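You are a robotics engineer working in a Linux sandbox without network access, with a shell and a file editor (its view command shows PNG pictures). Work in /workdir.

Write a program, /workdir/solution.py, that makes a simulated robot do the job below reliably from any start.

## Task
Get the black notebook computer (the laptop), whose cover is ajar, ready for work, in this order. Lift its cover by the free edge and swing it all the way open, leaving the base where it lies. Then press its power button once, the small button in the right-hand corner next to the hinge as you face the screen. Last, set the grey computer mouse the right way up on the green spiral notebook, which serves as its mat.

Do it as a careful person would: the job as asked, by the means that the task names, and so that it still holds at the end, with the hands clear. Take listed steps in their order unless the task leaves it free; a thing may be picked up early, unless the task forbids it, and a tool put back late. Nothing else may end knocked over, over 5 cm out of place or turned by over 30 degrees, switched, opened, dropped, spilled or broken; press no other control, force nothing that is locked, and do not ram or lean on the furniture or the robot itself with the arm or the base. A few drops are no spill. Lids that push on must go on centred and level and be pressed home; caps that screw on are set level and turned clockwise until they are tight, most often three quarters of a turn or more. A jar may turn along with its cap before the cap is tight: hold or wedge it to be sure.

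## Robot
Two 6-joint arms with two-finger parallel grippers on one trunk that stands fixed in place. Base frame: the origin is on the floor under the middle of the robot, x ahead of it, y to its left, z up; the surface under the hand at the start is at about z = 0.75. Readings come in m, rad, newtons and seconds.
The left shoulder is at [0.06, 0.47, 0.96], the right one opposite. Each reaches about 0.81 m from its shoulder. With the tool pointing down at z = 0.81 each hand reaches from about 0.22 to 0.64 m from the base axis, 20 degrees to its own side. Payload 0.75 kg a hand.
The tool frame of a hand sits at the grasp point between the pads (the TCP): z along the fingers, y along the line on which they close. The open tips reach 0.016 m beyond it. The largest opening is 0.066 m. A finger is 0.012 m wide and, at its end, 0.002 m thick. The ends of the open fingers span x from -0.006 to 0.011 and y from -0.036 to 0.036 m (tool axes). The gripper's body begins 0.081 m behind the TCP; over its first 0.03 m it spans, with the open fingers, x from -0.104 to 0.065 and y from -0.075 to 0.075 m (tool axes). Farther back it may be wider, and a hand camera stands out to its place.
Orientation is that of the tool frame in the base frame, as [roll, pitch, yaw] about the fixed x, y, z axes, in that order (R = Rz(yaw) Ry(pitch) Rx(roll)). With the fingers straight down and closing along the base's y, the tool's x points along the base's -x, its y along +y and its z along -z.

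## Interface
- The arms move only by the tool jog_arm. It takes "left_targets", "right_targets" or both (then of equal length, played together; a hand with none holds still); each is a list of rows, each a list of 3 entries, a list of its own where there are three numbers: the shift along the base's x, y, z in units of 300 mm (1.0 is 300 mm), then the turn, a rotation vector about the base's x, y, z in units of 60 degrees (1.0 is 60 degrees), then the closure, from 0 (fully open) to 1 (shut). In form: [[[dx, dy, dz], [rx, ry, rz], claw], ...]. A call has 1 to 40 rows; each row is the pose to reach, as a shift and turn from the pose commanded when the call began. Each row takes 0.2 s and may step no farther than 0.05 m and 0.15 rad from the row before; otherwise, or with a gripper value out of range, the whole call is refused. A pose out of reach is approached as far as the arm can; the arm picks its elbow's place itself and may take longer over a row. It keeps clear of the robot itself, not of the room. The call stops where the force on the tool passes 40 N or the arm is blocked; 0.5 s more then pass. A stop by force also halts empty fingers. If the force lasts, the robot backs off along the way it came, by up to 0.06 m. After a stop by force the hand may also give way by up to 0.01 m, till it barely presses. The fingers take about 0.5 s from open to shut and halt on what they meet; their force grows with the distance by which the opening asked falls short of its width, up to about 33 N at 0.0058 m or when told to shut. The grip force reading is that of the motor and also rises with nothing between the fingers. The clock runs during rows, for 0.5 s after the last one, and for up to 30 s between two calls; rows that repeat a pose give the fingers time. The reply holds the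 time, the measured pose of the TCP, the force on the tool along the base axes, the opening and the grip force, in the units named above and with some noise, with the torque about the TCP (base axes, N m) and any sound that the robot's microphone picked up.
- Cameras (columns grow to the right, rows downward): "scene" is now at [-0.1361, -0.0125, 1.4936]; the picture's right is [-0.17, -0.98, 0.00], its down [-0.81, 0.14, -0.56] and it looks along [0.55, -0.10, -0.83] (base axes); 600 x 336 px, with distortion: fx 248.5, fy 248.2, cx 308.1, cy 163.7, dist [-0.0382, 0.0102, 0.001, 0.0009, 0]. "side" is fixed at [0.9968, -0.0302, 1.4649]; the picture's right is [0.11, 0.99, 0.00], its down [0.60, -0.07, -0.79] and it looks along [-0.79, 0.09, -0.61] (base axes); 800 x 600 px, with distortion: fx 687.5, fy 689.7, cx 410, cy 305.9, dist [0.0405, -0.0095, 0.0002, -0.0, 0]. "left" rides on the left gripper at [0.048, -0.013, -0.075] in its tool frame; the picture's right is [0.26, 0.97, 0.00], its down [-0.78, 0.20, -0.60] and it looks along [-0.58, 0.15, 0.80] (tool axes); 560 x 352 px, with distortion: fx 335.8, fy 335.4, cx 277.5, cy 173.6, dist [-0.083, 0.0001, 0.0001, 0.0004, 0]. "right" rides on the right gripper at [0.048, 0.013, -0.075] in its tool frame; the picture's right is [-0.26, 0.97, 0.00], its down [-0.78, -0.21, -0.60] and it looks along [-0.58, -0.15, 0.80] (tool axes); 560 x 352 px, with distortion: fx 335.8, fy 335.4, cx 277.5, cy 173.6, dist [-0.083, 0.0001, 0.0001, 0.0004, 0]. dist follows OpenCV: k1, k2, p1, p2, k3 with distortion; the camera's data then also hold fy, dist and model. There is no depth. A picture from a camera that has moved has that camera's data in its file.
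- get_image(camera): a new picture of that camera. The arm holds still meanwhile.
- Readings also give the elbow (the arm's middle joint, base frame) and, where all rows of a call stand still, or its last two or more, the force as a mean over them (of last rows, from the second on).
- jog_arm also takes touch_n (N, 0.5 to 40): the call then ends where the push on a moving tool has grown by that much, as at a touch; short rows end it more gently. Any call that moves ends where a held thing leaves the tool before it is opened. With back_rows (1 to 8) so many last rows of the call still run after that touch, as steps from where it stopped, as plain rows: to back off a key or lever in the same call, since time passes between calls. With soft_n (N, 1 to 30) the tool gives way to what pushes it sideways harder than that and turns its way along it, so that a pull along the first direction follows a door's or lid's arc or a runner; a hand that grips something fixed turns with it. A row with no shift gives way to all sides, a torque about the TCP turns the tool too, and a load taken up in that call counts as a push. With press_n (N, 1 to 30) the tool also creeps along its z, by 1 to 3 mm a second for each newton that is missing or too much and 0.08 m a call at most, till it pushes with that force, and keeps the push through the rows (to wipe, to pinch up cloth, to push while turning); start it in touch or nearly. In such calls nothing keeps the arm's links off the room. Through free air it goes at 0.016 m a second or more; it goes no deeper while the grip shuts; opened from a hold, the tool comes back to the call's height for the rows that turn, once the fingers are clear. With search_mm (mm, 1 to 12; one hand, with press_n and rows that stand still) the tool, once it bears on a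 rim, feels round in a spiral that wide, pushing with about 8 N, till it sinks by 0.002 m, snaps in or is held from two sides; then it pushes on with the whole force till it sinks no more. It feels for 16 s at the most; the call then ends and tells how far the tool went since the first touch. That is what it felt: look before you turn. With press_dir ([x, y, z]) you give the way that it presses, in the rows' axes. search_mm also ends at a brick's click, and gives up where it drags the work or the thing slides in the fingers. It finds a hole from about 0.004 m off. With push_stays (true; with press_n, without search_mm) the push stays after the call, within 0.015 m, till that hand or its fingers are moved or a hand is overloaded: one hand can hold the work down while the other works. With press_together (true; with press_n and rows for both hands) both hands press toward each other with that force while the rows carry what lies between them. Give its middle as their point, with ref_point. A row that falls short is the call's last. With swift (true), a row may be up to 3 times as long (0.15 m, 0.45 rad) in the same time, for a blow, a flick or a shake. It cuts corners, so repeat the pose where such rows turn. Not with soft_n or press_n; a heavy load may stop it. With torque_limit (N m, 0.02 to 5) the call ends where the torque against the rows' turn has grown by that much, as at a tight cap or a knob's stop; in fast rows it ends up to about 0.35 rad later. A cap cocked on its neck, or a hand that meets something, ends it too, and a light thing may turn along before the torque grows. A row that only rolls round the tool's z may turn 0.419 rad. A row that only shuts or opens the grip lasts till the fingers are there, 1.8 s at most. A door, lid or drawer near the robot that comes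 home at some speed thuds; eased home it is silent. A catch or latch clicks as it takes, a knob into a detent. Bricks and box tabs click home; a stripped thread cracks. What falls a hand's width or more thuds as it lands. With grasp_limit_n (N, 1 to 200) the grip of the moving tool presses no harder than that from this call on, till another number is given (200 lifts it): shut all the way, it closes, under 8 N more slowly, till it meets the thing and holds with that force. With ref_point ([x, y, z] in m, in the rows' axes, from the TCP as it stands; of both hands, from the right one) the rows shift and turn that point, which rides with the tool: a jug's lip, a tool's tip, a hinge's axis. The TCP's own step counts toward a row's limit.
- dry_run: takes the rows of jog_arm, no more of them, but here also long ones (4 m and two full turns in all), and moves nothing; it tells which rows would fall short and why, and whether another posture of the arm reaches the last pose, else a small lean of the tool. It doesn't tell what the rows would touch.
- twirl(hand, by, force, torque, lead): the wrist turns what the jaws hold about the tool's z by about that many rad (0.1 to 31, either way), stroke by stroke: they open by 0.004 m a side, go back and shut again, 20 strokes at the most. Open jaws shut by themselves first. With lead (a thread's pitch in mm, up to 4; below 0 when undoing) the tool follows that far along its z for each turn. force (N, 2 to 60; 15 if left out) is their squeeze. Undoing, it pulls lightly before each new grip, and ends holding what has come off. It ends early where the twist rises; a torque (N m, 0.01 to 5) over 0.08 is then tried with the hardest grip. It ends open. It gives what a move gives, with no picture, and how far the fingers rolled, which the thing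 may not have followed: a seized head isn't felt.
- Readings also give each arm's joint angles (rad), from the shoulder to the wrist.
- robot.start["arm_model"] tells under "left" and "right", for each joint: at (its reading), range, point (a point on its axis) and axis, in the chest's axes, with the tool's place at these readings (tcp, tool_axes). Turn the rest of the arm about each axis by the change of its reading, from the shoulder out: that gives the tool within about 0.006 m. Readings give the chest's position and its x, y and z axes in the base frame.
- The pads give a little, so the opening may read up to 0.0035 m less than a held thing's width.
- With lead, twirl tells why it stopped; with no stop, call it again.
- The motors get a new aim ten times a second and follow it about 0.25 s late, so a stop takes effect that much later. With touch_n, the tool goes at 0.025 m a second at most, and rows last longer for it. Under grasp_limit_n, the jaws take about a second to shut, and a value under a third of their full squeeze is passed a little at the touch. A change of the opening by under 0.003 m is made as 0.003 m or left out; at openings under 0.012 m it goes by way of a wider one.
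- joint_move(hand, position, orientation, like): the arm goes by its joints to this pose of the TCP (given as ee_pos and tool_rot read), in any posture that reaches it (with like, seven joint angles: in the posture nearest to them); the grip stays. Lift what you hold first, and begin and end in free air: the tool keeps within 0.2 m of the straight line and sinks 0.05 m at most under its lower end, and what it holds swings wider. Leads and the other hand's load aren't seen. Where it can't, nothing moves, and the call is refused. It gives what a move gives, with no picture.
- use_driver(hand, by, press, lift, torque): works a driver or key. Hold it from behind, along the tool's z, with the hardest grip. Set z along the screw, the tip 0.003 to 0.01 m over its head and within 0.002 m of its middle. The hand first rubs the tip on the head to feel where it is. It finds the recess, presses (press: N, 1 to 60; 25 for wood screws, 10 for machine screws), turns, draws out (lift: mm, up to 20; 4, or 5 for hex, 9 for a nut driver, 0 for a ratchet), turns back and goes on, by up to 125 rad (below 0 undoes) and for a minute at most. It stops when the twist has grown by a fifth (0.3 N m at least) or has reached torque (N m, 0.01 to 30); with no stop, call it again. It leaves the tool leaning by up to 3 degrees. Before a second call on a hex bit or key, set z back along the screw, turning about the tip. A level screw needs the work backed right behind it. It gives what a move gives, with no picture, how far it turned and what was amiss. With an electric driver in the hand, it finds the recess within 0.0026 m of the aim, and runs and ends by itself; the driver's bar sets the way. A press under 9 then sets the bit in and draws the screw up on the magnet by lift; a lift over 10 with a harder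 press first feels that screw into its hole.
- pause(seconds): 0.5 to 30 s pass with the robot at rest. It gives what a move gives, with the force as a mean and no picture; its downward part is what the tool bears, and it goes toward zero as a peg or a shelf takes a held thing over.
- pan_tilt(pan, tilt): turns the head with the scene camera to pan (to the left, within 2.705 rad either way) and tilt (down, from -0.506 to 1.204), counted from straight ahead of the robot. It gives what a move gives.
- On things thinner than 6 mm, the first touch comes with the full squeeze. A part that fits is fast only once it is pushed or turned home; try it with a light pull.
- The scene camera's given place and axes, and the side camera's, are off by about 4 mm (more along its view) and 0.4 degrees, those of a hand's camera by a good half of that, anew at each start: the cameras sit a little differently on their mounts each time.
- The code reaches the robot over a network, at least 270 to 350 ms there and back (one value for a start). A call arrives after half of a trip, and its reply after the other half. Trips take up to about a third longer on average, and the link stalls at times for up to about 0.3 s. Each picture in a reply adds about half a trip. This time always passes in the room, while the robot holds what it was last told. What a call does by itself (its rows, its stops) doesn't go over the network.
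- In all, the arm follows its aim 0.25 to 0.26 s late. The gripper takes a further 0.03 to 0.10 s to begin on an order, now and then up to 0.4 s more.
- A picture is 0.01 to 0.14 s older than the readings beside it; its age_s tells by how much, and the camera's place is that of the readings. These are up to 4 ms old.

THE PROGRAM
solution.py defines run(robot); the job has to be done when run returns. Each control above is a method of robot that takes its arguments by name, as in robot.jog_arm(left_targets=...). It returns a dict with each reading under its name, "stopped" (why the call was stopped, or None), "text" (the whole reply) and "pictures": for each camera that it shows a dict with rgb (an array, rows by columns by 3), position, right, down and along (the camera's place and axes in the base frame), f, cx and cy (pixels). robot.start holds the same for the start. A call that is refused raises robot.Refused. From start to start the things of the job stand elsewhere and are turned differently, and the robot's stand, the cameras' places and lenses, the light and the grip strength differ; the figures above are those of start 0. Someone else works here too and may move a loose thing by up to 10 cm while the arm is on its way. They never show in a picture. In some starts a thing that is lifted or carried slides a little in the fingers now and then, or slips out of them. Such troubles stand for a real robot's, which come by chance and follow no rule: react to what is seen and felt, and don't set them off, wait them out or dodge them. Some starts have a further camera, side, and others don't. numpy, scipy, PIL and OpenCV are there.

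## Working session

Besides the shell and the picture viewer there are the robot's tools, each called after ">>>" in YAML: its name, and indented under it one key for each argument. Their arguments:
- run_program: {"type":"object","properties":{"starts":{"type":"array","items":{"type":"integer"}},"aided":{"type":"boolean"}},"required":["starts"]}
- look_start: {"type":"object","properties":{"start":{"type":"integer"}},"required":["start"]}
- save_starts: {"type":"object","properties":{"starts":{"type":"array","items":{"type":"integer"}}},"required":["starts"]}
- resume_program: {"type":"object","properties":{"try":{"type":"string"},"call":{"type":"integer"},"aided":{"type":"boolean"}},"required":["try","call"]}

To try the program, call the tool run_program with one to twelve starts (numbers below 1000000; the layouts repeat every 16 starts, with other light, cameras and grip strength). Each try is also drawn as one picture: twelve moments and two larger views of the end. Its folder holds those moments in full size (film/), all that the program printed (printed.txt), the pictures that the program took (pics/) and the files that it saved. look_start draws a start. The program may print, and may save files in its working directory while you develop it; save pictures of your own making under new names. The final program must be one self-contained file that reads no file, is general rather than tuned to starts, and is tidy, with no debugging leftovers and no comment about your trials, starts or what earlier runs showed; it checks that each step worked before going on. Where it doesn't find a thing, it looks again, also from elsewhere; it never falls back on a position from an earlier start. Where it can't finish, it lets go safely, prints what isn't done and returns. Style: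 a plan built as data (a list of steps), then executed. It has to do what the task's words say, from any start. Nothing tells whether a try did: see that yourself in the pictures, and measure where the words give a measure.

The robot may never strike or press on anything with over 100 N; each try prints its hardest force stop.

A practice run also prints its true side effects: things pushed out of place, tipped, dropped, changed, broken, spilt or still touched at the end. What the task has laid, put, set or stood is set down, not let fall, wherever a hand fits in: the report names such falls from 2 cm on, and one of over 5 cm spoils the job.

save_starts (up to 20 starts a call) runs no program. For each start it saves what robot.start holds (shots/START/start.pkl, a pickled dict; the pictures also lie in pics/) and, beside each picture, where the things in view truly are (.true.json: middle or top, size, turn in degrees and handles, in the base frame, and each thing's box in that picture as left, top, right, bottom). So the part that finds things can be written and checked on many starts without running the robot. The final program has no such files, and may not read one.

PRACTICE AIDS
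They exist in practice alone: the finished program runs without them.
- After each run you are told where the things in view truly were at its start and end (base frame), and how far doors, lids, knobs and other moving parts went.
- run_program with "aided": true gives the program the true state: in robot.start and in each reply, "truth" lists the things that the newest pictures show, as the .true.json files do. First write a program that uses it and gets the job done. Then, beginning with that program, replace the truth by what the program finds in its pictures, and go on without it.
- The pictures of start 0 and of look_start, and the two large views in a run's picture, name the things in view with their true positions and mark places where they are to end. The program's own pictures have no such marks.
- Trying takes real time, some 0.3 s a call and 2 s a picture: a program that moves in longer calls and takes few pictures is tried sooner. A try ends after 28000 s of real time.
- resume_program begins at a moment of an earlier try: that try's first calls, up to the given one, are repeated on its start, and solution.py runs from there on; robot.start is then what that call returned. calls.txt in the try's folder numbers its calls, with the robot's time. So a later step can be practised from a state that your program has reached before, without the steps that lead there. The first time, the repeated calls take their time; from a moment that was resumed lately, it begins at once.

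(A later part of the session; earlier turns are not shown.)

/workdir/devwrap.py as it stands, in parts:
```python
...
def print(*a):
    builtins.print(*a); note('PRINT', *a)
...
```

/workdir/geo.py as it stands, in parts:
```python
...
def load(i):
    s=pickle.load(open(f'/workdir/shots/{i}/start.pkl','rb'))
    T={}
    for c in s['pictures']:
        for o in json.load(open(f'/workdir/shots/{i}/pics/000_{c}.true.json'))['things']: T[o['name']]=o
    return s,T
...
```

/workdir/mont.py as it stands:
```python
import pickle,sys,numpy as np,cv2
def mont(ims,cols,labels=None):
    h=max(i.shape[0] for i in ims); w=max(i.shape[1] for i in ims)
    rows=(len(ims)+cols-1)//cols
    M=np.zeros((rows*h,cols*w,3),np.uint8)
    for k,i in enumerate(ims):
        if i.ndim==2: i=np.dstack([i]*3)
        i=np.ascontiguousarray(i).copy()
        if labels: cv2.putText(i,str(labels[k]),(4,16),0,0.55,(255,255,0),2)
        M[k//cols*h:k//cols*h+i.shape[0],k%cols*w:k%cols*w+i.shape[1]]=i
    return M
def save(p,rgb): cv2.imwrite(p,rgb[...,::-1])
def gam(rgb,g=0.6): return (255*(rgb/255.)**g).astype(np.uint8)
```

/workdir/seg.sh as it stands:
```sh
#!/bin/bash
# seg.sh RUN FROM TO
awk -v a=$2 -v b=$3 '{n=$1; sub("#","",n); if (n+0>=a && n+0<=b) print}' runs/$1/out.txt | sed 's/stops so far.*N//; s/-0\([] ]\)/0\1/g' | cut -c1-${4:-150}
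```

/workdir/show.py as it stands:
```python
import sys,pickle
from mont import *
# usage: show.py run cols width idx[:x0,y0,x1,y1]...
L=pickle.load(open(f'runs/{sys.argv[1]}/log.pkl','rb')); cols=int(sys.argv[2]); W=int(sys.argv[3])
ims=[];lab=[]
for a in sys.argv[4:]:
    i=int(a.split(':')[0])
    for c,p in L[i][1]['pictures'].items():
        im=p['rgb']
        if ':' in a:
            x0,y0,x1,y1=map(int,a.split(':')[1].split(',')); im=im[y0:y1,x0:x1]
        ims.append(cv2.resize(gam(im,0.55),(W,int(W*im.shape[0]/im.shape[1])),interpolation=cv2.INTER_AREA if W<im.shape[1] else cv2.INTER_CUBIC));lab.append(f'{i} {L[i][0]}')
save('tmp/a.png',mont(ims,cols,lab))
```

```bash
cd /workdir && python3 sm.py 018 | tr -d "'"; ./seg.sh 018_start12 3 28 170
```

```text
## 018_start2
  l lift_ 19 55.2 [6 -5 0] -1.7 F 25;  r swing 2 55.2 [8 -3 0] -2.9 F 22;  l swing 9 105.0 [18 -7 0] -4.6 F 34; end 105.0 [-4 -4 0] -1.1 Fmax 34 65 l swing_cov [
  scores: lap 0.253 btn [0.96, 0.95, 0.95] blue [-0.0, 0.51] mouse [0.91, 1.77, 2.51, 2.04, 1.75, 1.96]
  tilt 0 0 0 0 0 0 2 0 1 0 0 0 0 0 0 0 0 0 0 0 0 0 
   101 r bear_down [466 -199 781] e [3 1 3] 1 lag [1 3 2] F [-3 -2 8] w 0 | lid 105.0 [-4 -4 0] -1.1 heard: click
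## 018_start4
  l lift_ 19 56.8 [1 0 0] -0.6 F 34;  r swing 2 56.6 [2 1 0] -0.6 F 23;  l swing 10 105.0 [14 0 0] -2.9 F 36; end 105.0 [-2 0 0] 0.6 Fmax 36 63 l swing_cov [
  scores: lap 0.259 btn [0.89, 0.89, 0.87] blue [0.0, 0.53] mouse [0.85, 1.7, 2.79, 2.17, 2.07, 1.96]
  tilt 0 0 0 0 0 0 2 1 2 1 1 1 1 1 1 1 1 1 0 0 0 0 14 14 14 14 14 
   73 l reach [602 -45 1075] e [-9 -0 12] 2 lag [4 3 31] F [-8 11 0] w 66 | lid 105.0 [17 -1 0] -3.4 R [360 -45 783] [-2 -8 24] left hand out of reach, approached as far as the arm can: row 2 (row 2: the arm is stretched; short by 0.
   74 l reach [603 -45 1069] e [-8 -1 6] 2 lag [12 4 25] F [3 -6 1] w 66 | lid 105.0 [17 -1 0] -3.4 R [360 -45 783] [-1 -8 25] left hand out of reach, approached as far as the arm can: row 1 (row 1: the arm is stretched; short by 0.0
   75 l reach [604 -45 1062] e [-7 -1 -61] 1 lag [20 4 87] F [-5 6 -4] w 66 | lid 105.0 [17 -1 0] -3.4 R [360 -45 783] [-2 -9 25] left hand out of reach, approached as far as the arm can: row 1 (row 1: the arm is stretched; short by 
   76 l reach [604 -45 1057] e [-7 -0 -66] 0 lag [27 4 153] F [-3 4 -4] w 66 | lid 105.0 [17 -1 0] -3.4 R [360 -45 783] [-2 -9 24] left hand out of reach, approached as far as the arm can: row 1 (row 1: the arm is stretched; short by
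   77 l reach [603 -43 1070] e [-8 1 -53] 1 lag [35 3 205] F [-6 7 -2] w 66 | lid 105.0 [17 -1 0] -3.4 R [360 -45 783] [-2 -9 24] left hand out of reach, approached as far as the arm can: row 1 (row 1: the arm is stretched; short by 
   107 r bear_down [516 -287 783] e [1 0 1] 0 lag [3 2 4] F [-11 -6 7] w 0 | lid 105.0 [-2 0 0] 0.6 heard: click
## 018_start5
  l lift_ 19 54.7 [1 0 0] -0.0 F 25;  r swing 2 54.6 [1 0 0] -0.0 F 23;  l swing 10 105.0 [6 0 0] -1.1 F 33; end 105.0 [-3 -1 0] 2.3 Fmax 33 70 l swing_cov [
  scores: lap 0.289 btn [0.91, 0.91, 0.89] blue [-0.0, 0.56] mouse [0.98, 1.86, 2.15, 1.76, 1.71, 1.08, 1.79, 2.11, 1.7, 1.61, 1.03, 1.88, 2.12, 1.73, 1.71, 1.01, 1.91, 2.43, 2.17, 2.01, 1.95]
  tilt 0 0 0 0 0 0 2 0 0 0 0 0 0 0 0 0 0 0 1 1 0 0 0 0 0 0 0 0 0 0 0 2 1 0 0 0 0 0 0 0 0 0 0 0 0 2 2 8 6 6 7 6 7 6 6 6 6 7 0 14 14 14 14 
   107 r bear_down [468 -238 782] e [3 -0 5] 1 lag [-0 6 -1] F [-8 -8 11] w 0 | lid 105.0 [-3 -1 0] 2.3 heard: click
   135 l reach [284 217 806] e [-0 1 0] 0 lag [7 -8 14] F [-3 4 -0] w 0 | m [289 220 769] 179.0 0 stopped in row 3 (left hand): the held thing left the tool; the commanded pose is now the measured one
      #136 PRINT Trying to set the mouse on the notebook: the left arm was stopped (stopped in row 3 (left hand): the held thing left the tool; the commanded pose is now the measured one).
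      #142 ===== set the mouse on the notebook 1
   159 l reach [286 221 807] e [-0 -0 1] 0 lag [7 -7 13] F [2 -3 1] w 0 | m [287 210 769] 171.0 0 stopped in row 3 (left hand): the held thing left the tool; the commanded pose is now the measured one
      #160 PRINT Trying to set the mouse on the notebook: the left arm was stopped (stopped in row 3 (left hand): the held thing left the tool; the commanded pose is now the measured one).
      #165 ===== set the mouse on the notebook 2
   183 l move_mous [342 207 818] e [-96 -8 12] 3 lag [102 -0 4] F [-2 0 -1] w 0 | m [309 183 769] -177.0 0 stopped in row 5 (left hand): the held thing left the tool; the commanded pose is now the measured one
      #184 PRINT Trying to set the mouse on the notebook: the left arm was stopped (stopped in row 5 (left hand): the held thing left the tool; the commanded pose is now the measured one).
      #190 ===== set the mouse on the notebook 3
## 018_start12
  l lift_ 22 55.0 [8 -5 0] -1.7 F 22;  r swing 2 54.9 [9 -3 0] -2.3 F 25;  l swing 9 105.0 [23 -8 0] -6.3 F 33; end 105.0 [22 -8 0] -5.7 Fmax 40 13 r bear_down [
  scores: lap 0.225 btn [0.96, 0.95, 0.92] blue [0.0, 0.51] mouse [0.66, 1.66, 2.04, 1.67, 1.88, 1.45, 0.67, 1.69, 1.98, 1.8, 1.52, 1.97]
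  tilt 0 0 0 0 0 0 1 0 0 0 0 0 0 0 0 0 0 0 3 0 2 1 1 1 1 1 1 1 1 1 1 0 0 0 0 0 
   17 l enter [228 -104 864] e [-9 -1 4] 1 lag [7 -1 -0] F [-1 -1 4] w 66 | lid 19.8 [0 0 0] -0.0 R [260 -290 782] [-7 -1 38] left hand out of reach, approached as far as the arm can: row 4 (row 4: the arm would meet the robots body
   25 l lift_cove [262 -99 911] e [1 4 -34] 1 lag [-1 -4 34] F [-2 5 -2] w 27 | lid 35.5 [1 -1 0] -0.0 R [259 -290 783] [0 0 0] stops so far: 1, the hardest at 40 N stopped in row 3 (right hand): the force on the tool passed its limi
      #26 PRINT Trying to lift the cover by its free edge: the left arm was stopped (stopped in row 3 (right hand): the force on the tool passed its limit at 40 N (the readings are from after the stop); the commanded pose is now the 
      #37 ===== lift the cover by its free edge 1
   95 l swing_cov [523 -65 1026] e [-12 -14 4] 2 lag [45 40 -1] F [1 -1 1] w 66 | lid 105.0 [23 -8 0] -6.3 R [287 -43 778] [-3 -8 12] stops so far: 2, the hardest at 40 N stopped in row 3 (right hand): the arm was blocked (hand on so
      #95 PRINT Trying to swing the cover all the way open: the left arm was stopped (stopped in row 3 (right hand): the arm was blocked (hand on something outside); the commanded pose is now the measured one).
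   130 r bear_down [425 -288 782] e [0 0 4] 0 lag [1 1 -2] F [-6 -3 14] w 0 | lid 105.0 [22 -8 0] -5.7 heard: click stops so far: 2, the hardest at 40 N
   162 l reach [258 267 802] e [-6 4 -16] 2 lag [6 -5 17] F [-4 3 -1] w 12 | m [242 256 769] 11.0 0 stops so far: 2, the hardest at 40 N stopped in row 5 (left hand): the held thing left the tool; the commanded pose is now the measur
      #163 PRINT Trying to set the mouse on the notebook: the left arm was stopped (stopped in row 5 (left hand): the held thing left the tool; the commanded pose is now the measured one).
      #168 ===== set the mouse on the notebook 1
   #3 laptop [443.1 -125.6 -0.1 20.4] 0.292 ERR [-0.9 4.4 -0.1 0.4]
   #3 ===== lift the cover by its free edge 0
   #4 laptop [443 -125.4 -0.1 20.4] 0.292 ERR [-1 4.6 -0.1 0.4]
5 r enter [262 -382 893] e [0 0 0] 1 lag [0 0 0] F [4 -1 6] w 66 | lid 20.0 [0 0 0] -0.0
6 r enter [262 -383 892] e [0 0 -2] 1 lag [0 1 1] F [0 0 2] w 16 | lid 20.0 [0 0 0] -0.0
7 r enter [259 -352 800] e [-2 0 1] 0 lag [3 0 0] F [-5 -1 8] w 16 | lid 20.0 [0 0 0] -0.0
8 r enter [265 -294 799] e [3 -2 -2] 0 lag [0 2 1] F [5 -1 2] w 16 | lid 20.0 [0 0 0] -0.0
9 r bear_down [255 -291 795] e [2 1 2] 0 lag [-2 0 0] F [5 -2 4] w 16 | lid 20.0 [0 0 0] -0.0
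10 r bear_down [253 -292 789] e [-1 1 0] 0 lag [-2 0 0] F [4 -2 4] w 16 | lid 20.0 [0 0 0] -0.0
11 r bear_down [249 -292 783] e [-4 0 1] 1 lag [3 0 -1] F [-7 1 14] w 16 | lid 19.9 [0 0 0] -0.0
12 r bear_down [256 -291 783] e [2 1 6] 1 lag [1 -1 -7] F [-6 -1 24] w 15 | lid 19.9 [0 0 0] -0.0
13 r bear_down [259 -290 782] e [3 1 6] 1 lag [-2 -2 -12] F [-7 -1 39] w 15 | lid 19.9 [0 0 0] -0.0
   #14 laptop [443.2 -124.9 0 20.9] 0.244 ERR [-0.8 5.1 0 1]
15 l enter [204 -98 938] e [1 5 -8] 1 lag [-1 -5 8] F [-1 17 2] w 66 | lid 19.9 [0 0 0] -0.0 R [259 -290 782] [-8 -1 38]
16 l enter [203 -105 891] e [0 -3 5] 1 lag [-2 -2 3] F [1 -3 4] w 66 | lid 19.8 [0 0 0] -0.0 R [260 -290 782] [-7 -1 38]
17 l enter [228 -104 864] e [-9 -1 4] 1 lag [7 -1 0] F [-1 -1 4] w 66 | lid 19.8 [0 0 0] -0.0 R [260 -290 782] [-7 -1 38] left hand out of reach, approached as far as the
18 l lift_cove [244 -97 869] e [-12 6 -34] 3 lag [12 -6 34] F [-3 -3 -11] w 66 | lid 19.8 [0 0 0] -0.0 R [260 -290 782] [-8 -1 38]
19 l lift_cove [229 -98 868] e [-4 5 -30] 1 lag [4 -5 30] F [2 -19 -10] w 14 | lid 23.8 [0 -1 0] -0.0 R [259 -290 782] [-7 -1 39]
   #19 felt 22.9
20 l lift_cove [251 -96 884] e [-8 6 -28] 1 lag [8 -6 28] F [-1 -1 -9] w 66 | lid 23.7 [0 -1 0] -0.0 R [259 -290 782] [-7 -1 39]
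21 l lift_cove [236 -97 885] e [-4 5 -28] 0 lag [4 -5 28] F [2 -8 -9] w 14 | lid 28.1 [1 -1 0] -0.0 R [259 -290 782] [-6 -1 38]
   #21 felt 27.3
22 l lift_cove [260 -97 901] e [-8 6 -29] 0 lag [8 -6 29] F [-2 1 -10] w 66 | lid 28.1 [1 -1 0] -0.0 R [259 -290 782] [-7 -1 38]
23 l lift_cove [247 -99 900] e [-4 4 -30] 0 lag [4 -4 30] F [4 -17 -9] w 14 | lid 32.6 [1 -1 0] -0.0 R [259 -290 782] [-6 0 38]
   #23 felt 31.6
24 l lift_cove [269 -99 917] e [-8 4 -28] 0 lag [8 -4 28] F [-2 1 -8] w 66 | lid 32.6 [1 -1 0] -0.0 R [259 -290 782] [-7 0 38]
25 l lift_cove [262 -99 911] e [1 4 -34] 1 lag [-1 -4 34] F [-2 5 -2] w 27 | lid 35.5 [1 -1 0] -0.0 R [259 -290 783] [0 0 0]  (the readings are from after the stop); the 
26 l lift_cove [264 -97 899] e [2 2 -23] 1 lag [-2 -2 23] F [-1 -3 6] w 66 | lid 35.5 [1 -1 0] -0.0 R [259 -290 783] [0 -1 1] 
   #26 PRINT Trying to lift the cover by its free edge: the left arm was stopped (stopped in row 3 (right hand): the force on the tool passed its limit at 40 N (the readi
27 l reach [257 -100 899] e [2 3 -5] 0 lag [-4 -5 28] F [-1 17 2] w 66 | lid 35.5 [1 -1 0] -0.0 R [259 -290 783] [0 -1 1] 
28 l reach [221 -101 907] e [0 1 -23] 2 lag [-4 -6 51] F [1 0 -9] w 66 | lid 35.5 [1 -1 0] -0.0 R [259 -290 783] [0 0 2] 
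```

```bash
cd /workdir && ./seg.sh 018_start12 62 104 210
```

```text
62 l lift_cove [316 -102 966] e [-5 1 -32] 1 lag [5 -1 32] F [-4 8 -8] w 14 | lid 55.0 [8 -5 0] -1.7 R [252 -290 783] [-7 -1 25] 
   #62 felt 55.4
63 l lift_cove [317 -100 958] e [0 2 -18] 1 lag [0 -2 18] F [2 -4 -1] w 66 | lid 55.0 [8 -5 0] -1.7 R [252 -290 783] [-5 1 25] 
64 l reach [318 -102 967] e [-1 0 -7] 1 lag [1 -2 25] F [-2 7 -6] w 66 | lid 55.0 [8 -5 0] -1.7 R [252 -290 783] [-6 1 25] 
65 l reach [297 -104 1001] e [2 -2 -9] 1 lag [-1 0 34] F [1 -1 -8] w 66 | lid 55.0 [8 -5 0] -1.7 R [252 -290 783] [-6 0 25] 
66 l reach [295 -106 1070] e [0 -4 1] 0 lag [-1 4 34] F [2 -1 -8] w 66 | lid 55.0 [8 -5 0] -1.7 R [252 -290 783] [-6 0 25] 
67 l withdraw [304 470 1075] e [4 0 -5] 1 lag [-4 0 5] F [11 -1 4] w 66 | lid 54.9 [8 -5 0] -1.7 R [252 -290 783] [-5 1 25] 
68 r reach [254 -294 787] e [-8 -2 -13] 3 lag [10 0 7] F [-5 1 -8] w 16 | lid 54.9 [8 -5 0] -1.7 
69 r reach [263 -293 799] e [1 -1 -1] 1 lag [9 1 8] F [-3 -1 -10] w 16 | lid 54.9 [8 -5 0] -1.7 
70 r reach [265 -349 803] e [4 3 4] 1 lag [5 -2 4] F [-7 2 -1] w 16 | lid 54.9 [8 -5 0] -1.7 
71 r reach [262 -382 889] e [0 0 -4] 1 lag [5 -2 7] F [-3 2 -9] w 16 | lid 54.9 [8 -5 0] -1.7 
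72 r withdraw [301 -470 1070] e [1 0 -10] 2 lag [-1 0 10] F [2 0 -9] w 16 | lid 54.9 [8 -5 0] -1.7 
73 r withdraw [301 -470 1072] e [-1 -1 2] 0 lag [-1 0 8] F [6 0 0] w 66 | lid 54.9 [8 -5 0] -1.7 
   #74 laptop [457 -130.6 -1.9 53.8] 0.326 ERR [5 4.4 -0.2 -1.1]
   #75 laptop [456.7 -130.6 -1.9 53.8] 0.326 ERR [4.7 4.4 -0.2 -1.1]
   #75 ===== swing the cover all the way open 0
   #76 laptop [474 -130.8 -1.8 50.6] 0.326 ERR [22 4.2 -0.1 -4.3]
77 r enter [213 -204 1040] e [2 0 -7] 2 lag [-2 0 7] F [7 8 6] w 66 | lid 54.9 [8 -5 0] -1.7 
78 r enter [212 -203 1040] e [0 1 0] 0 lag [-2 -1 7] F [6 8 5] w 0 | lid 54.9 [8 -5 0] -1.7 
79 r enter [221 -71 869] e [-4 -7 2] 0 lag [2 6 5] F [-5 -12 2] w 0 | lid 54.9 [8 -5 0] -1.7 
80 r enter [273 -50 816] e [-2 1 -1] 1 lag [5 5 6] F [-8 -11 3] w 0 | lid 54.9 [8 -5 0] -1.7 
81 r enter [273 -50 802] e [3 5 5] 0 lag [2 0 1] F [0 0 6] w 0 | lid 54.9 [8 -5 0] -1.7 
82 r swing_cov [276 -47 778] e [3 4 -24] 2 lag [-1 -4 25] F [-4 -7 24] w 0 | lid 54.9 [9 -3 0] -2.3 
83 r swing_cov [276 -46 778] e [5 0 0] 0 lag [-6 -4 26] F [3 -4 21] w 0 | lid 54.9 [9 -3 0] -2.3 
84 l enter [310 -39 1046] e [0 4 -10] 1 lag [0 -4 10] F [-5 15 -2] w 66 | lid 54.9 [9 -3 0] -2.3 R [276 -46 778] [4 -3 24] 
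85 l enter [312 -46 1003] e [2 -2 7] 1 lag [-2 -2 3] F [1 -2 6] w 66 | lid 54.9 [9 -3 0] -2.3 R [276 -46 778] [4 -4 24] 
86 l enter [334 -44 962] e [-3 0 -1] 0 lag [1 -1 4] F [0 -2 6] w 66 | lid 54.9 [9 -3 0] -2.3 R [276 -46 778] [3 -3 23] 
87 l swing_cov [359 -48 968] e [-18 -3 -25] 3 lag [19 2 29] F [-19 25 -10] w 66 | lid 55.0 [14 -6 0] -4.0 R [282 -46 778] [4 -5 23] 
   #87 felt 50.7
88 l swing_cov [375 -48 980] e [-2 -2 -13] 2 lag [21 4 42] F [-18 15 -14] w 66 | lid 60.6 [14 -6 0] -4.0 R [283 -45 778] [2 -8 25] 
   #88 felt 56.2
89 l swing_cov [397 -49 1008] e [2 -3 4] 1 lag [19 7 39] F [-19 19 -15] w 66 | lid 69.7 [15 -6 0] -4.0 R [283 -45 778] [2 -8 22] 
   #89 felt 65.1
90 l swing_cov [420 -51 1023] e [-4 -4 5] 1 lag [24 11 33] F [-21 20 -11] w 66 | lid 77.3 [15 -6 0] -4.0 R [283 -45 778] [1 -8 24] 
   #90 felt 72.4
91 l swing_cov [450 -51 1039] e [1 -3 14] 2 lag [23 14 20] F [-18 13 -2] w 66 | lid 86.4 [15 -6 0] -4.0 R [283 -45 778] [2 -9 24] 
   #91 felt 81.3
92 l swing_cov [482 -49 1036] e [1 1 8] 1 lag [22 13 12] F [-21 16 1] w 66 | lid 95.1 [15 -6 0] -4.0 R [283 -45 778] [2 -8 24] 
   #92 felt 89.8
93 l swing_cov [512 -52 1030] e [2 -1 3] 1 lag [20 15 9] F [-21 15 2] w 66 | lid 103.7 [15 -6 0] -4.0 R [283 -45 778] [3 -9 24] 
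   #93 felt 98.2
94 l swing_cov [523 -63 1028] e [-12 -12 7] 2 lag [33 26 3] F [-26 13 7] w 66 | lid 105.0 [21 -8 0] -5.7 R [286 -44 778] [5 -5 22] 
   #94 felt 101.5
95 l swing_cov [523 -65 1026] e [-12 -14 4] 2 lag [45 40 -1] F [1 -1 1] w 66 | lid 105.0 [23 -8 0] -6.3 R [287 -43 778] [-3 -8 12]  stopped in row 3 (right hand): the arm was blocked (hand on something outside)
   #95 PRINT Trying to swing the cover all the way open: the left arm was stopped (stopped in row 3 (right hand): the arm was blocked (hand on something outside); the commanded pose is now the measured one).
96 l reach [509 -51 1009] e [4 -1 -16] 1 lag [41 41 15] F [14 -19 -1] w 66 | lid 105.0 [23 -8 0] -6.3 R [287 -43 778] [0 -3 4] 
97 l reach [505 -49 1025] e [0 1 -1] 1 lag [41 40 16] F [10 -14 -3] w 66 | lid 105.0 [23 -8 0] -6.3 R [287 -43 778] [-2 -2 3] 
98 l reach [510 -53 1073] e [-3 -3 5] 1 lag [44 43 10] F [-3 7 -6] w 66 | lid 105.0 [23 -8 0] -6.3 R [287 -43 778] [-1 -2 3] 
99 l reach [512 -47 1147] e [-2 3 19] 2 lag [46 40 -9] F [-16 22 -10] w 66 | lid 105.0 [23 -8 0] -6.3 R [287 -43 778] [-2 -1 4] 
100 l reach [515 -50 1132] e [1 1 5] 0 lag [45 39 -14] F [-1 3 3] w 66 | lid 105.0 [23 -8 0] -6.3 R [287 -43 778] [-1 -2 2] 
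101 l withdraw [304 470 1075] e [4 -1 -5] 1 lag [-4 1 5] F [11 -1 4] w 66 | lid 105.0 [23 -8 0] -6.3 R [287 -43 778] [-1 -2 3] 
102 r reach [283 -46 778] e [7 1 0] 1 lag [-25 -8 25] F [3 2 -3] w 0 | lid 105.0 [22 -8 0] -5.7 
103 r reach [268 -51 795] e [-8 -4 -13] 2 lag [-16 -4 38] F [1 0 -9] w 0 | lid 105.0 [22 -8 0] -5.7 
104 r reach [272 -48 806] e [-4 -1 -2] 1 lag [-13 -3 40] F [0 -1 -8] w 0 | lid 105.0 [22 -8 0] -5.7 
```

```bash
cd /workdir && python3 show.py 018_start12 2 700 4:200,60,440,260 76:200,60,440,260; ./seg.sh 018_start12 95 95 600; ./seg.sh 018_start12 17 17 500
```

```text
95 l swing_cov [523 -65 1026] e [-12 -14 4] 2 lag [45 40 -1] F [1 -1 1] w 66 | lid 105.0 [23 -8 0] -6.3 R [287 -43 778] [-3 -8 12]  stopped in row 3 (right hand): the arm was blocked (hand on something outside); the commanded pose is now the measured one
   #95 PRINT Trying to swing the cover all the way open: the left arm was stopped (stopped in row 3 (right hand): the arm was blocked (hand on something outside); the commanded pose is now the measured one).
17 l enter [228 -104 864] e [-9 -1 4] 1 lag [7 -1 0] F [-1 -1 4] w 66 | lid 19.8 [0 0 0] -0.0 R [260 -290 782] [-7 -1 38] left hand out of reach, approached as far as the arm can: row 4 (row 4: the arm would meet the robot's body; short by 0.007 m and 0.0 rad)
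```

View /workdir/tmp/a.png

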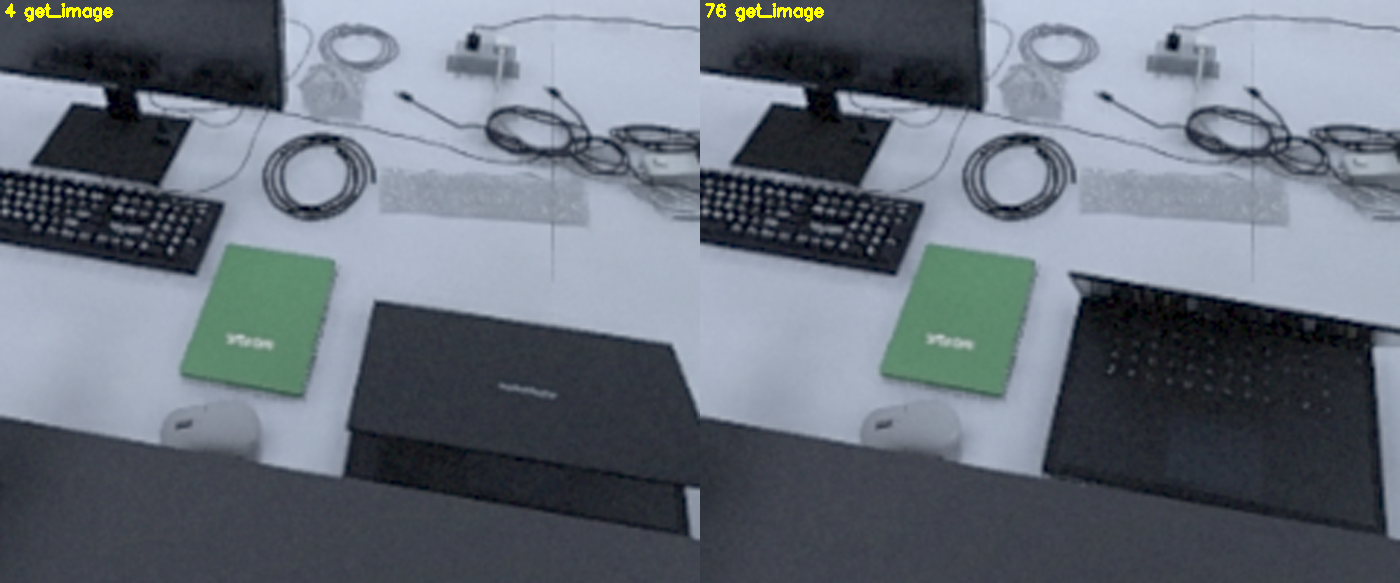

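```bash
cd /workdir && for s in 2 4 5; do echo "## $s"; grep -A1 "l swing_cov" runs/018_start$s/out.txt | grep -v '^--' | paste - - | sed 's/l swing_cov//; s/w 66 | //; s/   */ /g' | cut -c1-150; done
```

```text
## 2
57 [401 45 978] e [-15 -1 -22] 3 lag [17 1 24] F [-22 20 -9] lid 55.2 [12 -6 0] -3.4 R [309 48 782] [8 6 17]	 #57 felt 55.5
58 [421 45 991] e [0 -1 -11] 2 lag [16 2 36] F [-21 18 -13] lid 61.2 [14 -6 0] -4.0 R [311 49 782] [2 -3 22]	 #58 felt 62.0
59 [444 44 1011] e [3 -1 -2] 1 lag [14 3 38] F [-20 17 -13] lid 69.8 [14 -6 0] -4.0 R [311 49 782] [2 -3 20]	 #59 felt 70.4
60 [468 42 1025] e [-2 -2 1] 1 lag [16 6 37] F [-24 20 -11] lid 77.3 [15 -6 0] -4.0 R [312 50 782] [4 -5 22]	 #60 felt 78.0
61 [495 37 1047] e [-2 -6 19] 3 lag [17 12 17] F [-23 14 -2] lid 85.8 [15 -6 0] -4.0 R [312 50 782] [2 -4 21]	 #61 felt 86.2
62 [525 41 1033] e [-0 -1 4] 1 lag [18 13 13] F [-24 14 2] lid 93.8 [15 -6 0] -4.0 R [312 50 782] [1 -8 24]	 #62 felt 94.2
63 [554 40 1027] e [1 -1 3] 1 lag [17 14 10] F [-23 12 4] lid 102.1 [15 -6 0] -4.0 R [312 50 782] [-0 -7 23]	 #63 felt 102.4
64 [564 41 1025] e [1 0 3] 0 lag [16 14 7] F [-22 11 5] lid 104.8 [15 -6 0] -4.0 R [312 50 782] [0 -7 23]	 #64 felt 105.1
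65 [567 34 1022] e [-6 -6 3] 1 lag [21 20 4] F [-30 14 6] lid 105.0 [18 -7 0] -4.6 R [315 49 781] [3 -7 22]	 #65 felt 106.0
## 4
60 [454 -45 986] e [-13 -2 -17] 2 lag [13 3 22] F [-22 24 -8] lid 59.9 [3 0 0] -1.1 R [351 -47 783] [-1 -6 21]	 #60 felt 58.5
61 [476 -45 1002] e [1 -2 -6] 1 lag [13 5 28] F [-22 24 -12] lid 67.4 [3 1 0] -1.1 R [351 -47 783] [-1 -6 22]	 #61 felt 65.9
62 [501 -45 1020] e [0 -2 2] 0 lag [12 7 26] F [-23 24 -9] lid 75.5 [3 1 0] -1.1 R [351 -46 783] [1 -2 20]	 #62 felt 74.1
63 [528 -47 1033] e [-1 -3 7] 1 lag [13 10 19] F [-24 25 -8] lid 83.8 [3 1 0] -1.1 R [351 -46 783] [1 -4 21]	 #63 felt 82.3
64 [557 -44 1032] e [-1 0 3] 1 lag [14 10 16] F [-23 21 -3] lid 91.6 [3 1 0] -1.1 R [351 -46 783] [-1 -7 24]	 #64 felt 90.1
65 [587 -45 1029] e [2 -0 2] 0 lag [12 11 14] F [-24 23 -2] lid 100.0 [3 1 0] -1.1 R [351 -46 783] [-2 -6 24]	 #65 felt 98.5
66 [605 -51 1027] e [-3 -6 6] 1 lag [16 17 8] F [-27 22 0] lid 105.0 [4 1 0] -1.1 R [352 -46 783] [-2 -5 21]	 #66 felt 103.8
67 [606 -52 1023] e [-7 -8 3] 1 lag [23 25 5] F [-28 21 1] lid 105.0 [5 1 0] -1.7 R [354 -45 783] [-0 -5 21]	 #67 felt 104.2
68 [608 -53 1021] e [-8 -8 1] 1 lag [31 33 4] F [-18 2 8] lid 105.0 [7 0 0] -1.7 R [355 -45 783] [-0 -5 22]	 #68 felt 104.8
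69 [616 -46 1018] e [-1 -2 -1] 0 lag [32 35 5] F [-25 10 6] lid 105.0 [14 0 0] -2.9 R [358 -45 783] [3 -6 22]	 #69 felt 107.1
## 5
61 [389 1 982] e [-14 -2 -18] 2 lag [15 2 19] F [-18 22 -8] lid 55.5 [3 0 0] -0.6 R [295 -0 782] [5 3 18]	 #61 felt 56.1
62 [410 2 998] e [0 -1 -5] 1 lag [15 4 25] F [-17 19 -12] lid 62.5 [3 0 0] -0.6 R [296 0 781] [2 -3 21]	 #62 felt 63.4
63 [434 2 1015] e [0 -1 -1] 0 lag [14 5 25] F [-19 20 -10] lid 70.3 [4 0 0] -0.6 R [296 1 781] [1 -5 24]	 #63 felt 71.3
64 [461 1 1028] e [0 -2 3] 1 lag [14 6 22] F [-19 16 -6] lid 78.4 [4 0 0] -1.1 R [296 1 782] [1 -5 24]	 #64 felt 79.6
65 [490 -0 1038] e [-0 -3 9] 1 lag [14 9 13] F [-18 14 -1] lid 86.3 [4 0 0] -1.1 R [296 1 782] [0 -6 24]	 #65 felt 87.8
66 [519 2 1029] e [0 -0 1] 0 lag [14 10 11] F [-21 16 1] lid 94.0 [4 0 0] -1.1 R [296 1 781] [1 -4 23]	 #66 felt 95.8
67 [547 3 1025] e [0 -0 2] 1 lag [14 10 9] F [-21 14 2] lid 101.6 [4 0 0] -1.1 R [296 1 781] [0 -5 23]	 #67 felt 103.8
68 [556 2 1022] e [1 -1 1] 0 lag [13 11 8] F [-22 16 2] lid 104.3 [4 0 0] -1.1 R [296 1 781] [0 -5 22]	 #68 felt 106.4
69 [560 -2 1021] e [-5 -5 4] 1 lag [18 16 5] F [-26 18 2] lid 105.0 [4 0 0] -1.1 R [297 2 781] [3 -1 17]	 #69 felt 107.4
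70 [562 -5 1016] e [-7 -8 0] 1 lag [25 24 4] F [-28 17 3] lid 105.0 [6 0 0] -1.1 R [299 2 781] [4 -1 18]	 #70 felt 108.0
```

```bash
cd /workdir && ./seg.sh 018_start4 118 160 140
```

```text
   #118 mouse [506.3 269.4 755.9 22] 0.85 ERR [174.3 43.4 5.9 120]
   #118 ===== set the mouse on the notebook 0
   #119 notebook [497.9 171.5 0.7] 1767 ERR [2.9 1.5 0.7]
   #120 mouse [333.4 230.4 755.9 260.6] 1.7 ERR [1.4 4.4 5.9 -1.4]
121 l hover [330 235 1014] e [-3 5 -6] 1 lag [3 -5 6] F [-11 7 -4] w 66 | m [332 226 769] 172.0 0
122 l hover [336 226 887] e [3 -4 7] 1 lag [0 -1 -1] F [4 -2 6] w 66 | m [332 226 769] 172.0 0
   #123 camera [0.2 -2.3 -1.7]
   #123 mouse [332.6 229.5 747 258.7] 2.79 ERR [0.6 3.5 -3 -3.3]
125 l pick_mous [323 197 819] e [-3 4 -5] 1 lag [3 -4 4] F [-10 11 1] w 66 | m [332 226 769] 172.0 0
   #126 mouse [335.2 230.1 749 258.1] 2.17 ERR [3.2 4.1 -1 -3.9]
127 l pick_mous [332 203 805] e [2 -6 3] 0 lag [1 2 1] F [3 -4 6] w 66 | m [332 226 769] 172.0 0
   #128 mouse [334 230.6 748.5 258.8] 2.07 ERR [2 4.6 -1.5 -3.2]
129 l pick_mous [334 230 789] e [0 0 -1] 0 lag [1 1 2] F [4 -4 5] w 66 | m [332 226 769] 172.0 0
130 l pick_mous [334 229 781] e [0 0 0] 0 lag [0 1 1] F [3 -4 6] w 66 | m [332 226 769] 172.0 0
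131 l pick_mous [334 230 771] e [0 1 1] 0 lag [0 0 1] F [3 -3 6] w 66 | m [332 226 769] 172.0 0
133 l pick_mous [334 230 770] e [0 1 -1] 0 lag [1 0 1] F [-1 1 5] w 59 | m [333 226 769] 171.0 0
134 l reach [327 237 790] e [-7 7 -15] 2 lag [7 -7 16] F [-2 1 -10] w 59 | m [326 233 789] 171.0 2
135 l reach [334 231 805] e [0 1 -1] 0 lag [7 -8 17] F [-3 3 -10] w 59 | m [333 227 804] 171.0 1
136 l move_mous [499 167 814] e [1 -4 8] 2 lag [6 -3 9] F [-19 12 1] w 59 | m [498 163 813] -177.0 2
   #137 notebook [497.2 170.7 2] 1296 ERR [2.2 0.7 2]
139 l bear_down [499 171 808] e [1 0 0] 0 lag [5 -3 9] F [-20 13 0] w 58 | m [498 167 807] -177.0 1
140 l bear_down [498 172 805] e [1 1 1] 0 lag [4 -4 8] F [-14 10 2] w 58 | m [498 168 804] -177.0 1
141 l bear_down [498 171 803] e [0 0 0] 0 lag [4 -4 7] F [-10 7 3] w 58 | m [498 167 802] -177.0 1
142 l bear_down [500 169 801] e [2 -2 3] 1 lag [1 -2 5] F [6 -4 4] w 58 | m [500 165 800] -177.0 1
143 l bear_down [496 171 795] e [-2 0 -2] 0 lag [3 -1 7] F [7 -5 2] w 58 | m [496 167 795] -178.0 1
144 l bear_down [495 172 790] e [-3 0 -2] 1 lag [5 -2 9] F [-19 12 0] w 58 | m [494 168 789] -177.0 1
145 l bear_down [499 171 788] e [2 0 3] 0 lag [4 -1 6] F [-1 0 4] w 58 | m [499 167 787] -177.0 1
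146 l bear_down [500 171 786] e [1 0 1] 0 lag [3 -2 5] F [0 -1 4] w 58 | m [500 167 785] -177.0 1
147 l bear_down [500 171 784] e [1 0 1] 0 lag [3 -1 4] F [5 -3 4] w 58 | m [500 167 783] -177.0 1
148 l bear_down [500 171 783] e [3 0 3] 1 lag [0 -1 2] F [-5 5 7] w 59 | m [500 167 782] -177.0 0
149 l bear_down [500 171 783] e [3 0 3] 1 lag [-3 0 -2] F [2 1 8] w 58 | m [500 167 782] -177.0 0
150 l bear_down [500 171 783] e [0 0 3] 0 lag [-3 0 -5] F [3 -2 11] w 58 | m [500 167 782] -177.0 0
151 l move_mous [498 172 779] e [-2 1 -4] 1 lag [-1 -1 0] F [-11 8 7] w 66 | m [500 167 782] -177.0 0
152 l reach [489 177 810] e [-9 6 -29] 3 lag [8 -7 29] F [-4 3 -8] w 66 | m [490 166 782] -169.0 14
153 l reach [500 170 837] e [1 -1 -2] 0 lag [7 -5 30] F [-3 3 -8] w 66 | m [490 166 782] -169.0 14
154 l reach [505 166 1019] e [7 -6 20] 2 lag [0 0 10] F [-24 17 -12] w 66 | m [490 166 782] -169.0 14
155 l reach [499 170 994] e [1 -2 -4] 1 lag [0 2 14] F [19 -14 9] w 66 | m [490 166 782] -169.0 14
156 l withdraw [303 468 1076] e [3 -2 -4] 1 lag [-3 2 4] F [12 -1 8] w 66 | m [490 166 782] -169.0 14
   #157 notebook [496.6 172.1 0.3] 1217 ERR [1.6 2.1 0.3]
   #158 mouse [502.9 174.4 756 275.6] 1.96 ERR [12.9 8.4 -7 -5.4]
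   #158 PRINT All steps are done.
```

```bash
cd /workdir && (./seg.sh 018_start5 123 135 110; ./seg.sh 018_start5 155 159 110; ./seg.sh 018_start5 178 183 110; ./seg.sh 018_start5 203 212 110) | grep -v hover | sed 's/stopped.*/STOP/'; echo; ./seg.sh 018_start12 152 162 110; ./seg.sh 018_start12 180 190 110
```

```text
   #123 camera [-2.1 -0.6 -1.5]
   #123 mouse [285.3 208.9 752.3 279.5] 2.15 ERR [-3.7 -0.1 2.3 5.5]
125 l pick_mous [289 176 822] e [-2 3 -6] 1 lag [1 -4 3] F [-8 12 1] w 66 | m [289 209 769] -176.0 0
   #126 mouse [281 216 745.2 280.2] 1.76 ERR [-8 7 -4.8 6.2]
127 l pick_mous [286 189 803] e [1 -6 4] 0 lag [0 1 -1] F [2 -4 7] w 66 | m [289 209 769] -176.0 0
   #128 mouse [284.1 216.8 745.9 280.5] 1.71 ERR [-4.9 7.8 -4.1 6.5]
129 l pick_mous [284 216 785] e [0 1 -2] 0 lag [1 1 2] F [4 -7 4] w 66 | m [287 210 769] -174.0 0
130 l pick_mous [286 216 780] e [1 0 2] 0 lag [0 1 0] F [1 -2 7] w 66 | m [287 210 769] -174.0 0
131 l pick_mous [285 216 768] e [0 1 1] 0 lag [-1 0 -1] F [4 -3 8] w 66 | m [287 210 769] -174.0 0
133 l pick_mous [284 216 768] e [-1 0 0] 0 lag [0 0 -1] F [-2 1 9] w 58 | m [284 209 769] -173.0 0
134 l reach [278 224 791] e [-7 8 -15] 3 lag [6 -8 14] F [-1 1 -12] w 58 | m [279 218 792] -173.0 2
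135 l reach [284 217 806] e [0 1 0] 0 lag [7 -8 14] F [-3 4 0] w 0 | m [289 220 769] 179.0 0 STOP
155 l pick_mous [286 221 777] e [0 0 1] 0 lag [1 0 0] F [0 -2 6] w 66 | m [289 220 769] 179.0 0
157 l pick_mous [286 221 777] e [1 -1 0] 0 lag [0 0 0] F [2 -4 5] w 58 | m [286 220 769] 178.0 1
158 l reach [280 228 793] e [-7 7 -14] 3 lag [7 -7 14] F [0 0 -13] w 58 | m [280 228 784] 178.0 1
159 l reach [286 221 807] e [0 0 1] 0 lag [7 -7 13] F [2 -3 1] w 0 | m [287 210 769] 171.0 0 STOP
178 l pick_mous [283 212 774] e [1 0 1] 0 lag [0 0 -1] F [1 -2 8] w 66 | m [285 210 769] 172.0 0
180 l pick_mous [283 212 774] e [0 0 0] 0 lag [0 0 -1] F [-1 0 6] w 58 | m [283 210 769] 171.0 0
181 l reach [276 220 790] e [-6 8 -17] 3 lag [6 -8 16] F [-3 2 -13] w 58 | m [277 219 785] 171.0 2
182 l reach [283 212 806] e [0 0 0] 0 lag [7 -8 16] F [-2 2 -13] w 58 | m [284 211 801] 171.0 1
183 l move_mous [342 207 818] e [-96 -8 12] 3 lag [102 0 4] F [-2 0 -1] w 0 | m [309 183 769] -177.0 0 STOP
203 l pick_mous [307 190 778] e [2 0 10] 1 lag [0 -1 -9] F [-10 12 27] w 65 | m [306 184 769] -174.0 0
205 l pick_mous [309 189 778] e [2 0 0] 0 lag [-1 -1 -9] F [-9 11 24] w 60 | m [309 184 769] -174.0 0
206 l reach [301 198 788] e [-8 9 -28] 3 lag [7 -9 18] F [-2 4 -12] w 60 | m [302 193 779] -175.0 2
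207 l reach [309 188 815] e [0 -1 0] 0 lag [6 -8 19] F [-1 1 -11] w 60 | m [310 183 806] -175.0 2
208 l move_mous [445 208 828] e [1 -6 13] 2 lag [5 -2 6] F [-17 10 1] w 58 | m [446 207 816] 174.0 8
   #209 notebook [437.7 214.6 2.1] 1132 ERR [-7.3 -5.4 2.1]
211 l bear_down [444 213 823] e [0 -1 0] 0 lag [5 -1 6] F [-17 11 0] w 58 | m [445 213 811] 174.0 6
212 l bear_down [445 213 821] e [1 -1 2] 0 lag [4 -1 3] F [-3 2 5] w 58 | m [446 213 809] 174.0 6

   #152 mouse [262.2 255.9 748.4 97.4] 1.67 ERR [3.2 -2.1 -1.6 -1.6]
153 l pick_mous [287 228 822] e [0 -2 -8] 1 lag [3 -1 12] F [9 -9 -8] w 66 | m [259 258 769] 9.0 0 
   #154 mouse [259.2 257.6 746.1 99.5] 1.88 ERR [0.2 -0.4 -3.9 0.5]
155 l pick_mous [275 248 808] e [-1 2 1] 1 lag [4 -3 10] F [10 -8 -7] w 66 | m [259 258 769] 9.0 0 
   #156 mouse [260.1 255.4 748.7 99.6] 1.45 ERR [1.1 -2.6 -1.3 0.6]
157 l pick_mous [270 263 800] e [0 0 1] 0 lag [4 -2 9] F [10 -8 -5] w 66 | m [259 258 769] 9.0 0 
158 l pick_mous [271 263 796] e [4 0 6] 1 lag [1 -2 4] F [6 -4 1] w 66 | m [259 258 769] 9.0 0 
159 l pick_mous [265 263 783] e [1 -1 3] 1 lag [0 -1 0] F [1 0 6] w 66 | m [259 258 769] 9.0 0 
161 l pick_mous [264 263 782] e [0 0 -1] 0 lag [0 -1 1] F [5 0 7] w 56 | m [260 258 769] 9.0 1 
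162 l reach [258 267 802] e [-6 4 -16] 2 lag [6 -5 17] F [-4 3 -1] w 12 | m [242 256 769] 11.0 0  stopped in r
   #180 mouse [234.6 258.2 740.4 103.2] 1.52 ERR [-4.4 3.2 -9.6 1.2]
181 l pick_mous [239 267 785] e [-1 1 -3] 0 lag [1 -1 2] F [1 -3 2] w 66 | m [239 255 769] 12.0 0 
182 l pick_mous [240 266 782] e [1 0 3] 1 lag [0 -1 -1] F [2 0 7] w 66 | m [239 255 769] 12.0 0 
183 l pick_mous [238 267 772] e [1 0 4] 1 lag [-2 -1 -5] F [2 4 26] w 65 | m [239 255 769] 12.0 0 
185 l pick_mous [240 267 771] e [2 0 -1] 1 lag [-4 -1 -4] F [0 9 19] w 56 | m [244 254 769] 14.0 0 
186 l reach [230 272 802] e [-10 5 -13] 3 lag [6 -6 10] F [0 1 -12] w 56 | m [234 259 798] 14.0 3 
187 l reach [239 267 813] e [-1 -1 -2] 0 lag [7 -6 12] F [-2 0 -10] w 56 | m [243 254 810] 14.0 0 
188 l move_mous [417 190 820] e [2 -4 5] 2 lag [5 -1 6] F [-14 8 0] w 55 | m [418 175 818] 2.0 2 
   #189 notebook [408.4 186.1 -0.7] 1247 ERR [-0.6 5.1 0.3]
```

```bash
cd /workdir && python3 show.py 018_start5 3 460 132 156 179 204 210 && cp tmp/a.png tmp/b.png
```

```text
(no output)
```

View /workdir/tmp/b.png

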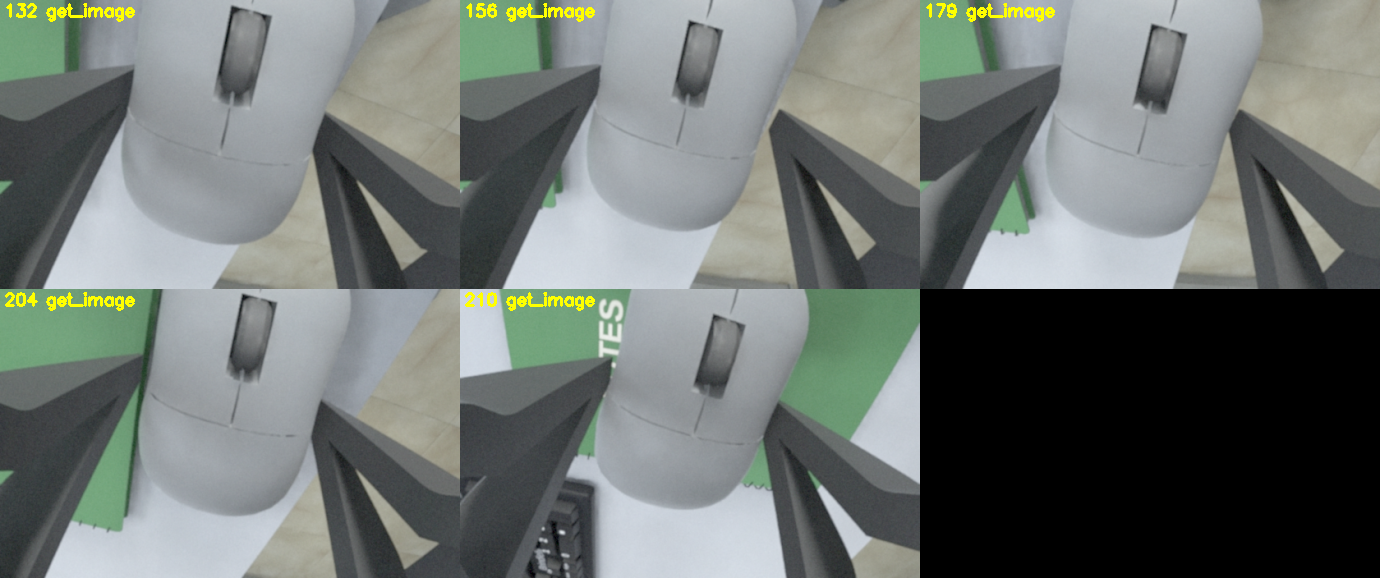

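```bash
cd /workdir && cat > tmp/fr.py <<'E'
import pickle,glob,numpy as np
np.set_printoptions(precision=2,suppress=True,linewidth=200)
for f in sorted(glob.glob('runs/01[2-8]_*/log.pkl')):
    try: L=pickle.load(open(f,'rb'))
    except Exception as e: continue
    out=[]
    for h in('left','right'):
        p=None;F=[]
        for e in L:
            n,r=e[0],e[-1]
            if h+'_ee_pos' not in r: continue
            q=np.array(r[h+'_ee_pos'])
            if p is not None and n=='jog_arm' and p[2]-q[2]>0.003 and np.linalg.norm((p-q)[:2])<0.7*(p[2]-q[2]) and q[2]>0.786: F.append(r[h+'_contact_force'][2])
            p=q
        out.append((h,len(F),np.percentile(F,[0,50,100]) if F else None))
    print(f[5:-8],*out)
s=pickle.load(open('shots/0/start.pkl','rb'))
m=s['arm_model']['left']; print(m.keys() if isinstance(m,dict) else type(m))
print([ (j['range']) for j in m['joints']])
E
python3 tmp/fr.py
```

```text
012_start0 ('left', 0, None) ('right', 0, None)
012_start12 ('left', 0, None) ('right', 0, None)
012_start5 ('left', 0, None) ('right', 0, None)
013_start12 ('left', 0, None) ('right', 0, None)
014_start2 ('left', 0, None) ('right', 0, None)
015_start0 ('left', 0, None) ('right', 0, None)
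016_start14 ('left', 0, None) ('right', 0, None)
017_start0 ('left', 11, array([-0.1,  5.1,  7.7])) ('right', 9, array([2.6, 4.8, 6.8]))
018_start12 ('left', 17, array([-1.4,  4.1,  8. ])) ('right', 10, array([4.2, 5.8, 8.2]))
018_start2 ('left', 10, array([-1.8 ,  4.45,  7.4 ])) ('right', 7, array([2.3, 5. , 8.3]))
018_start4 ('left', 13, array([-4.4,  3.5,  8.8])) ('right', 8, array([1.6 , 5.05, 6.  ]))
018_start5 ('left', 23, array([1. , 6.2, 8.2])) ('right', 8, array([2.1, 4.7, 7.6]))
dict_keys(['at', 'range', 'point', 'axis', 'slides', 'tcp', 'tool_axes'])Traceback (most recent call last):
  File "/workdir/tmp/fr.py", line 19, in <module>
    print([ (j['range']) for j in m['joints']])
                                  ~^^^^^^^^^^
KeyError: 'joints'
```

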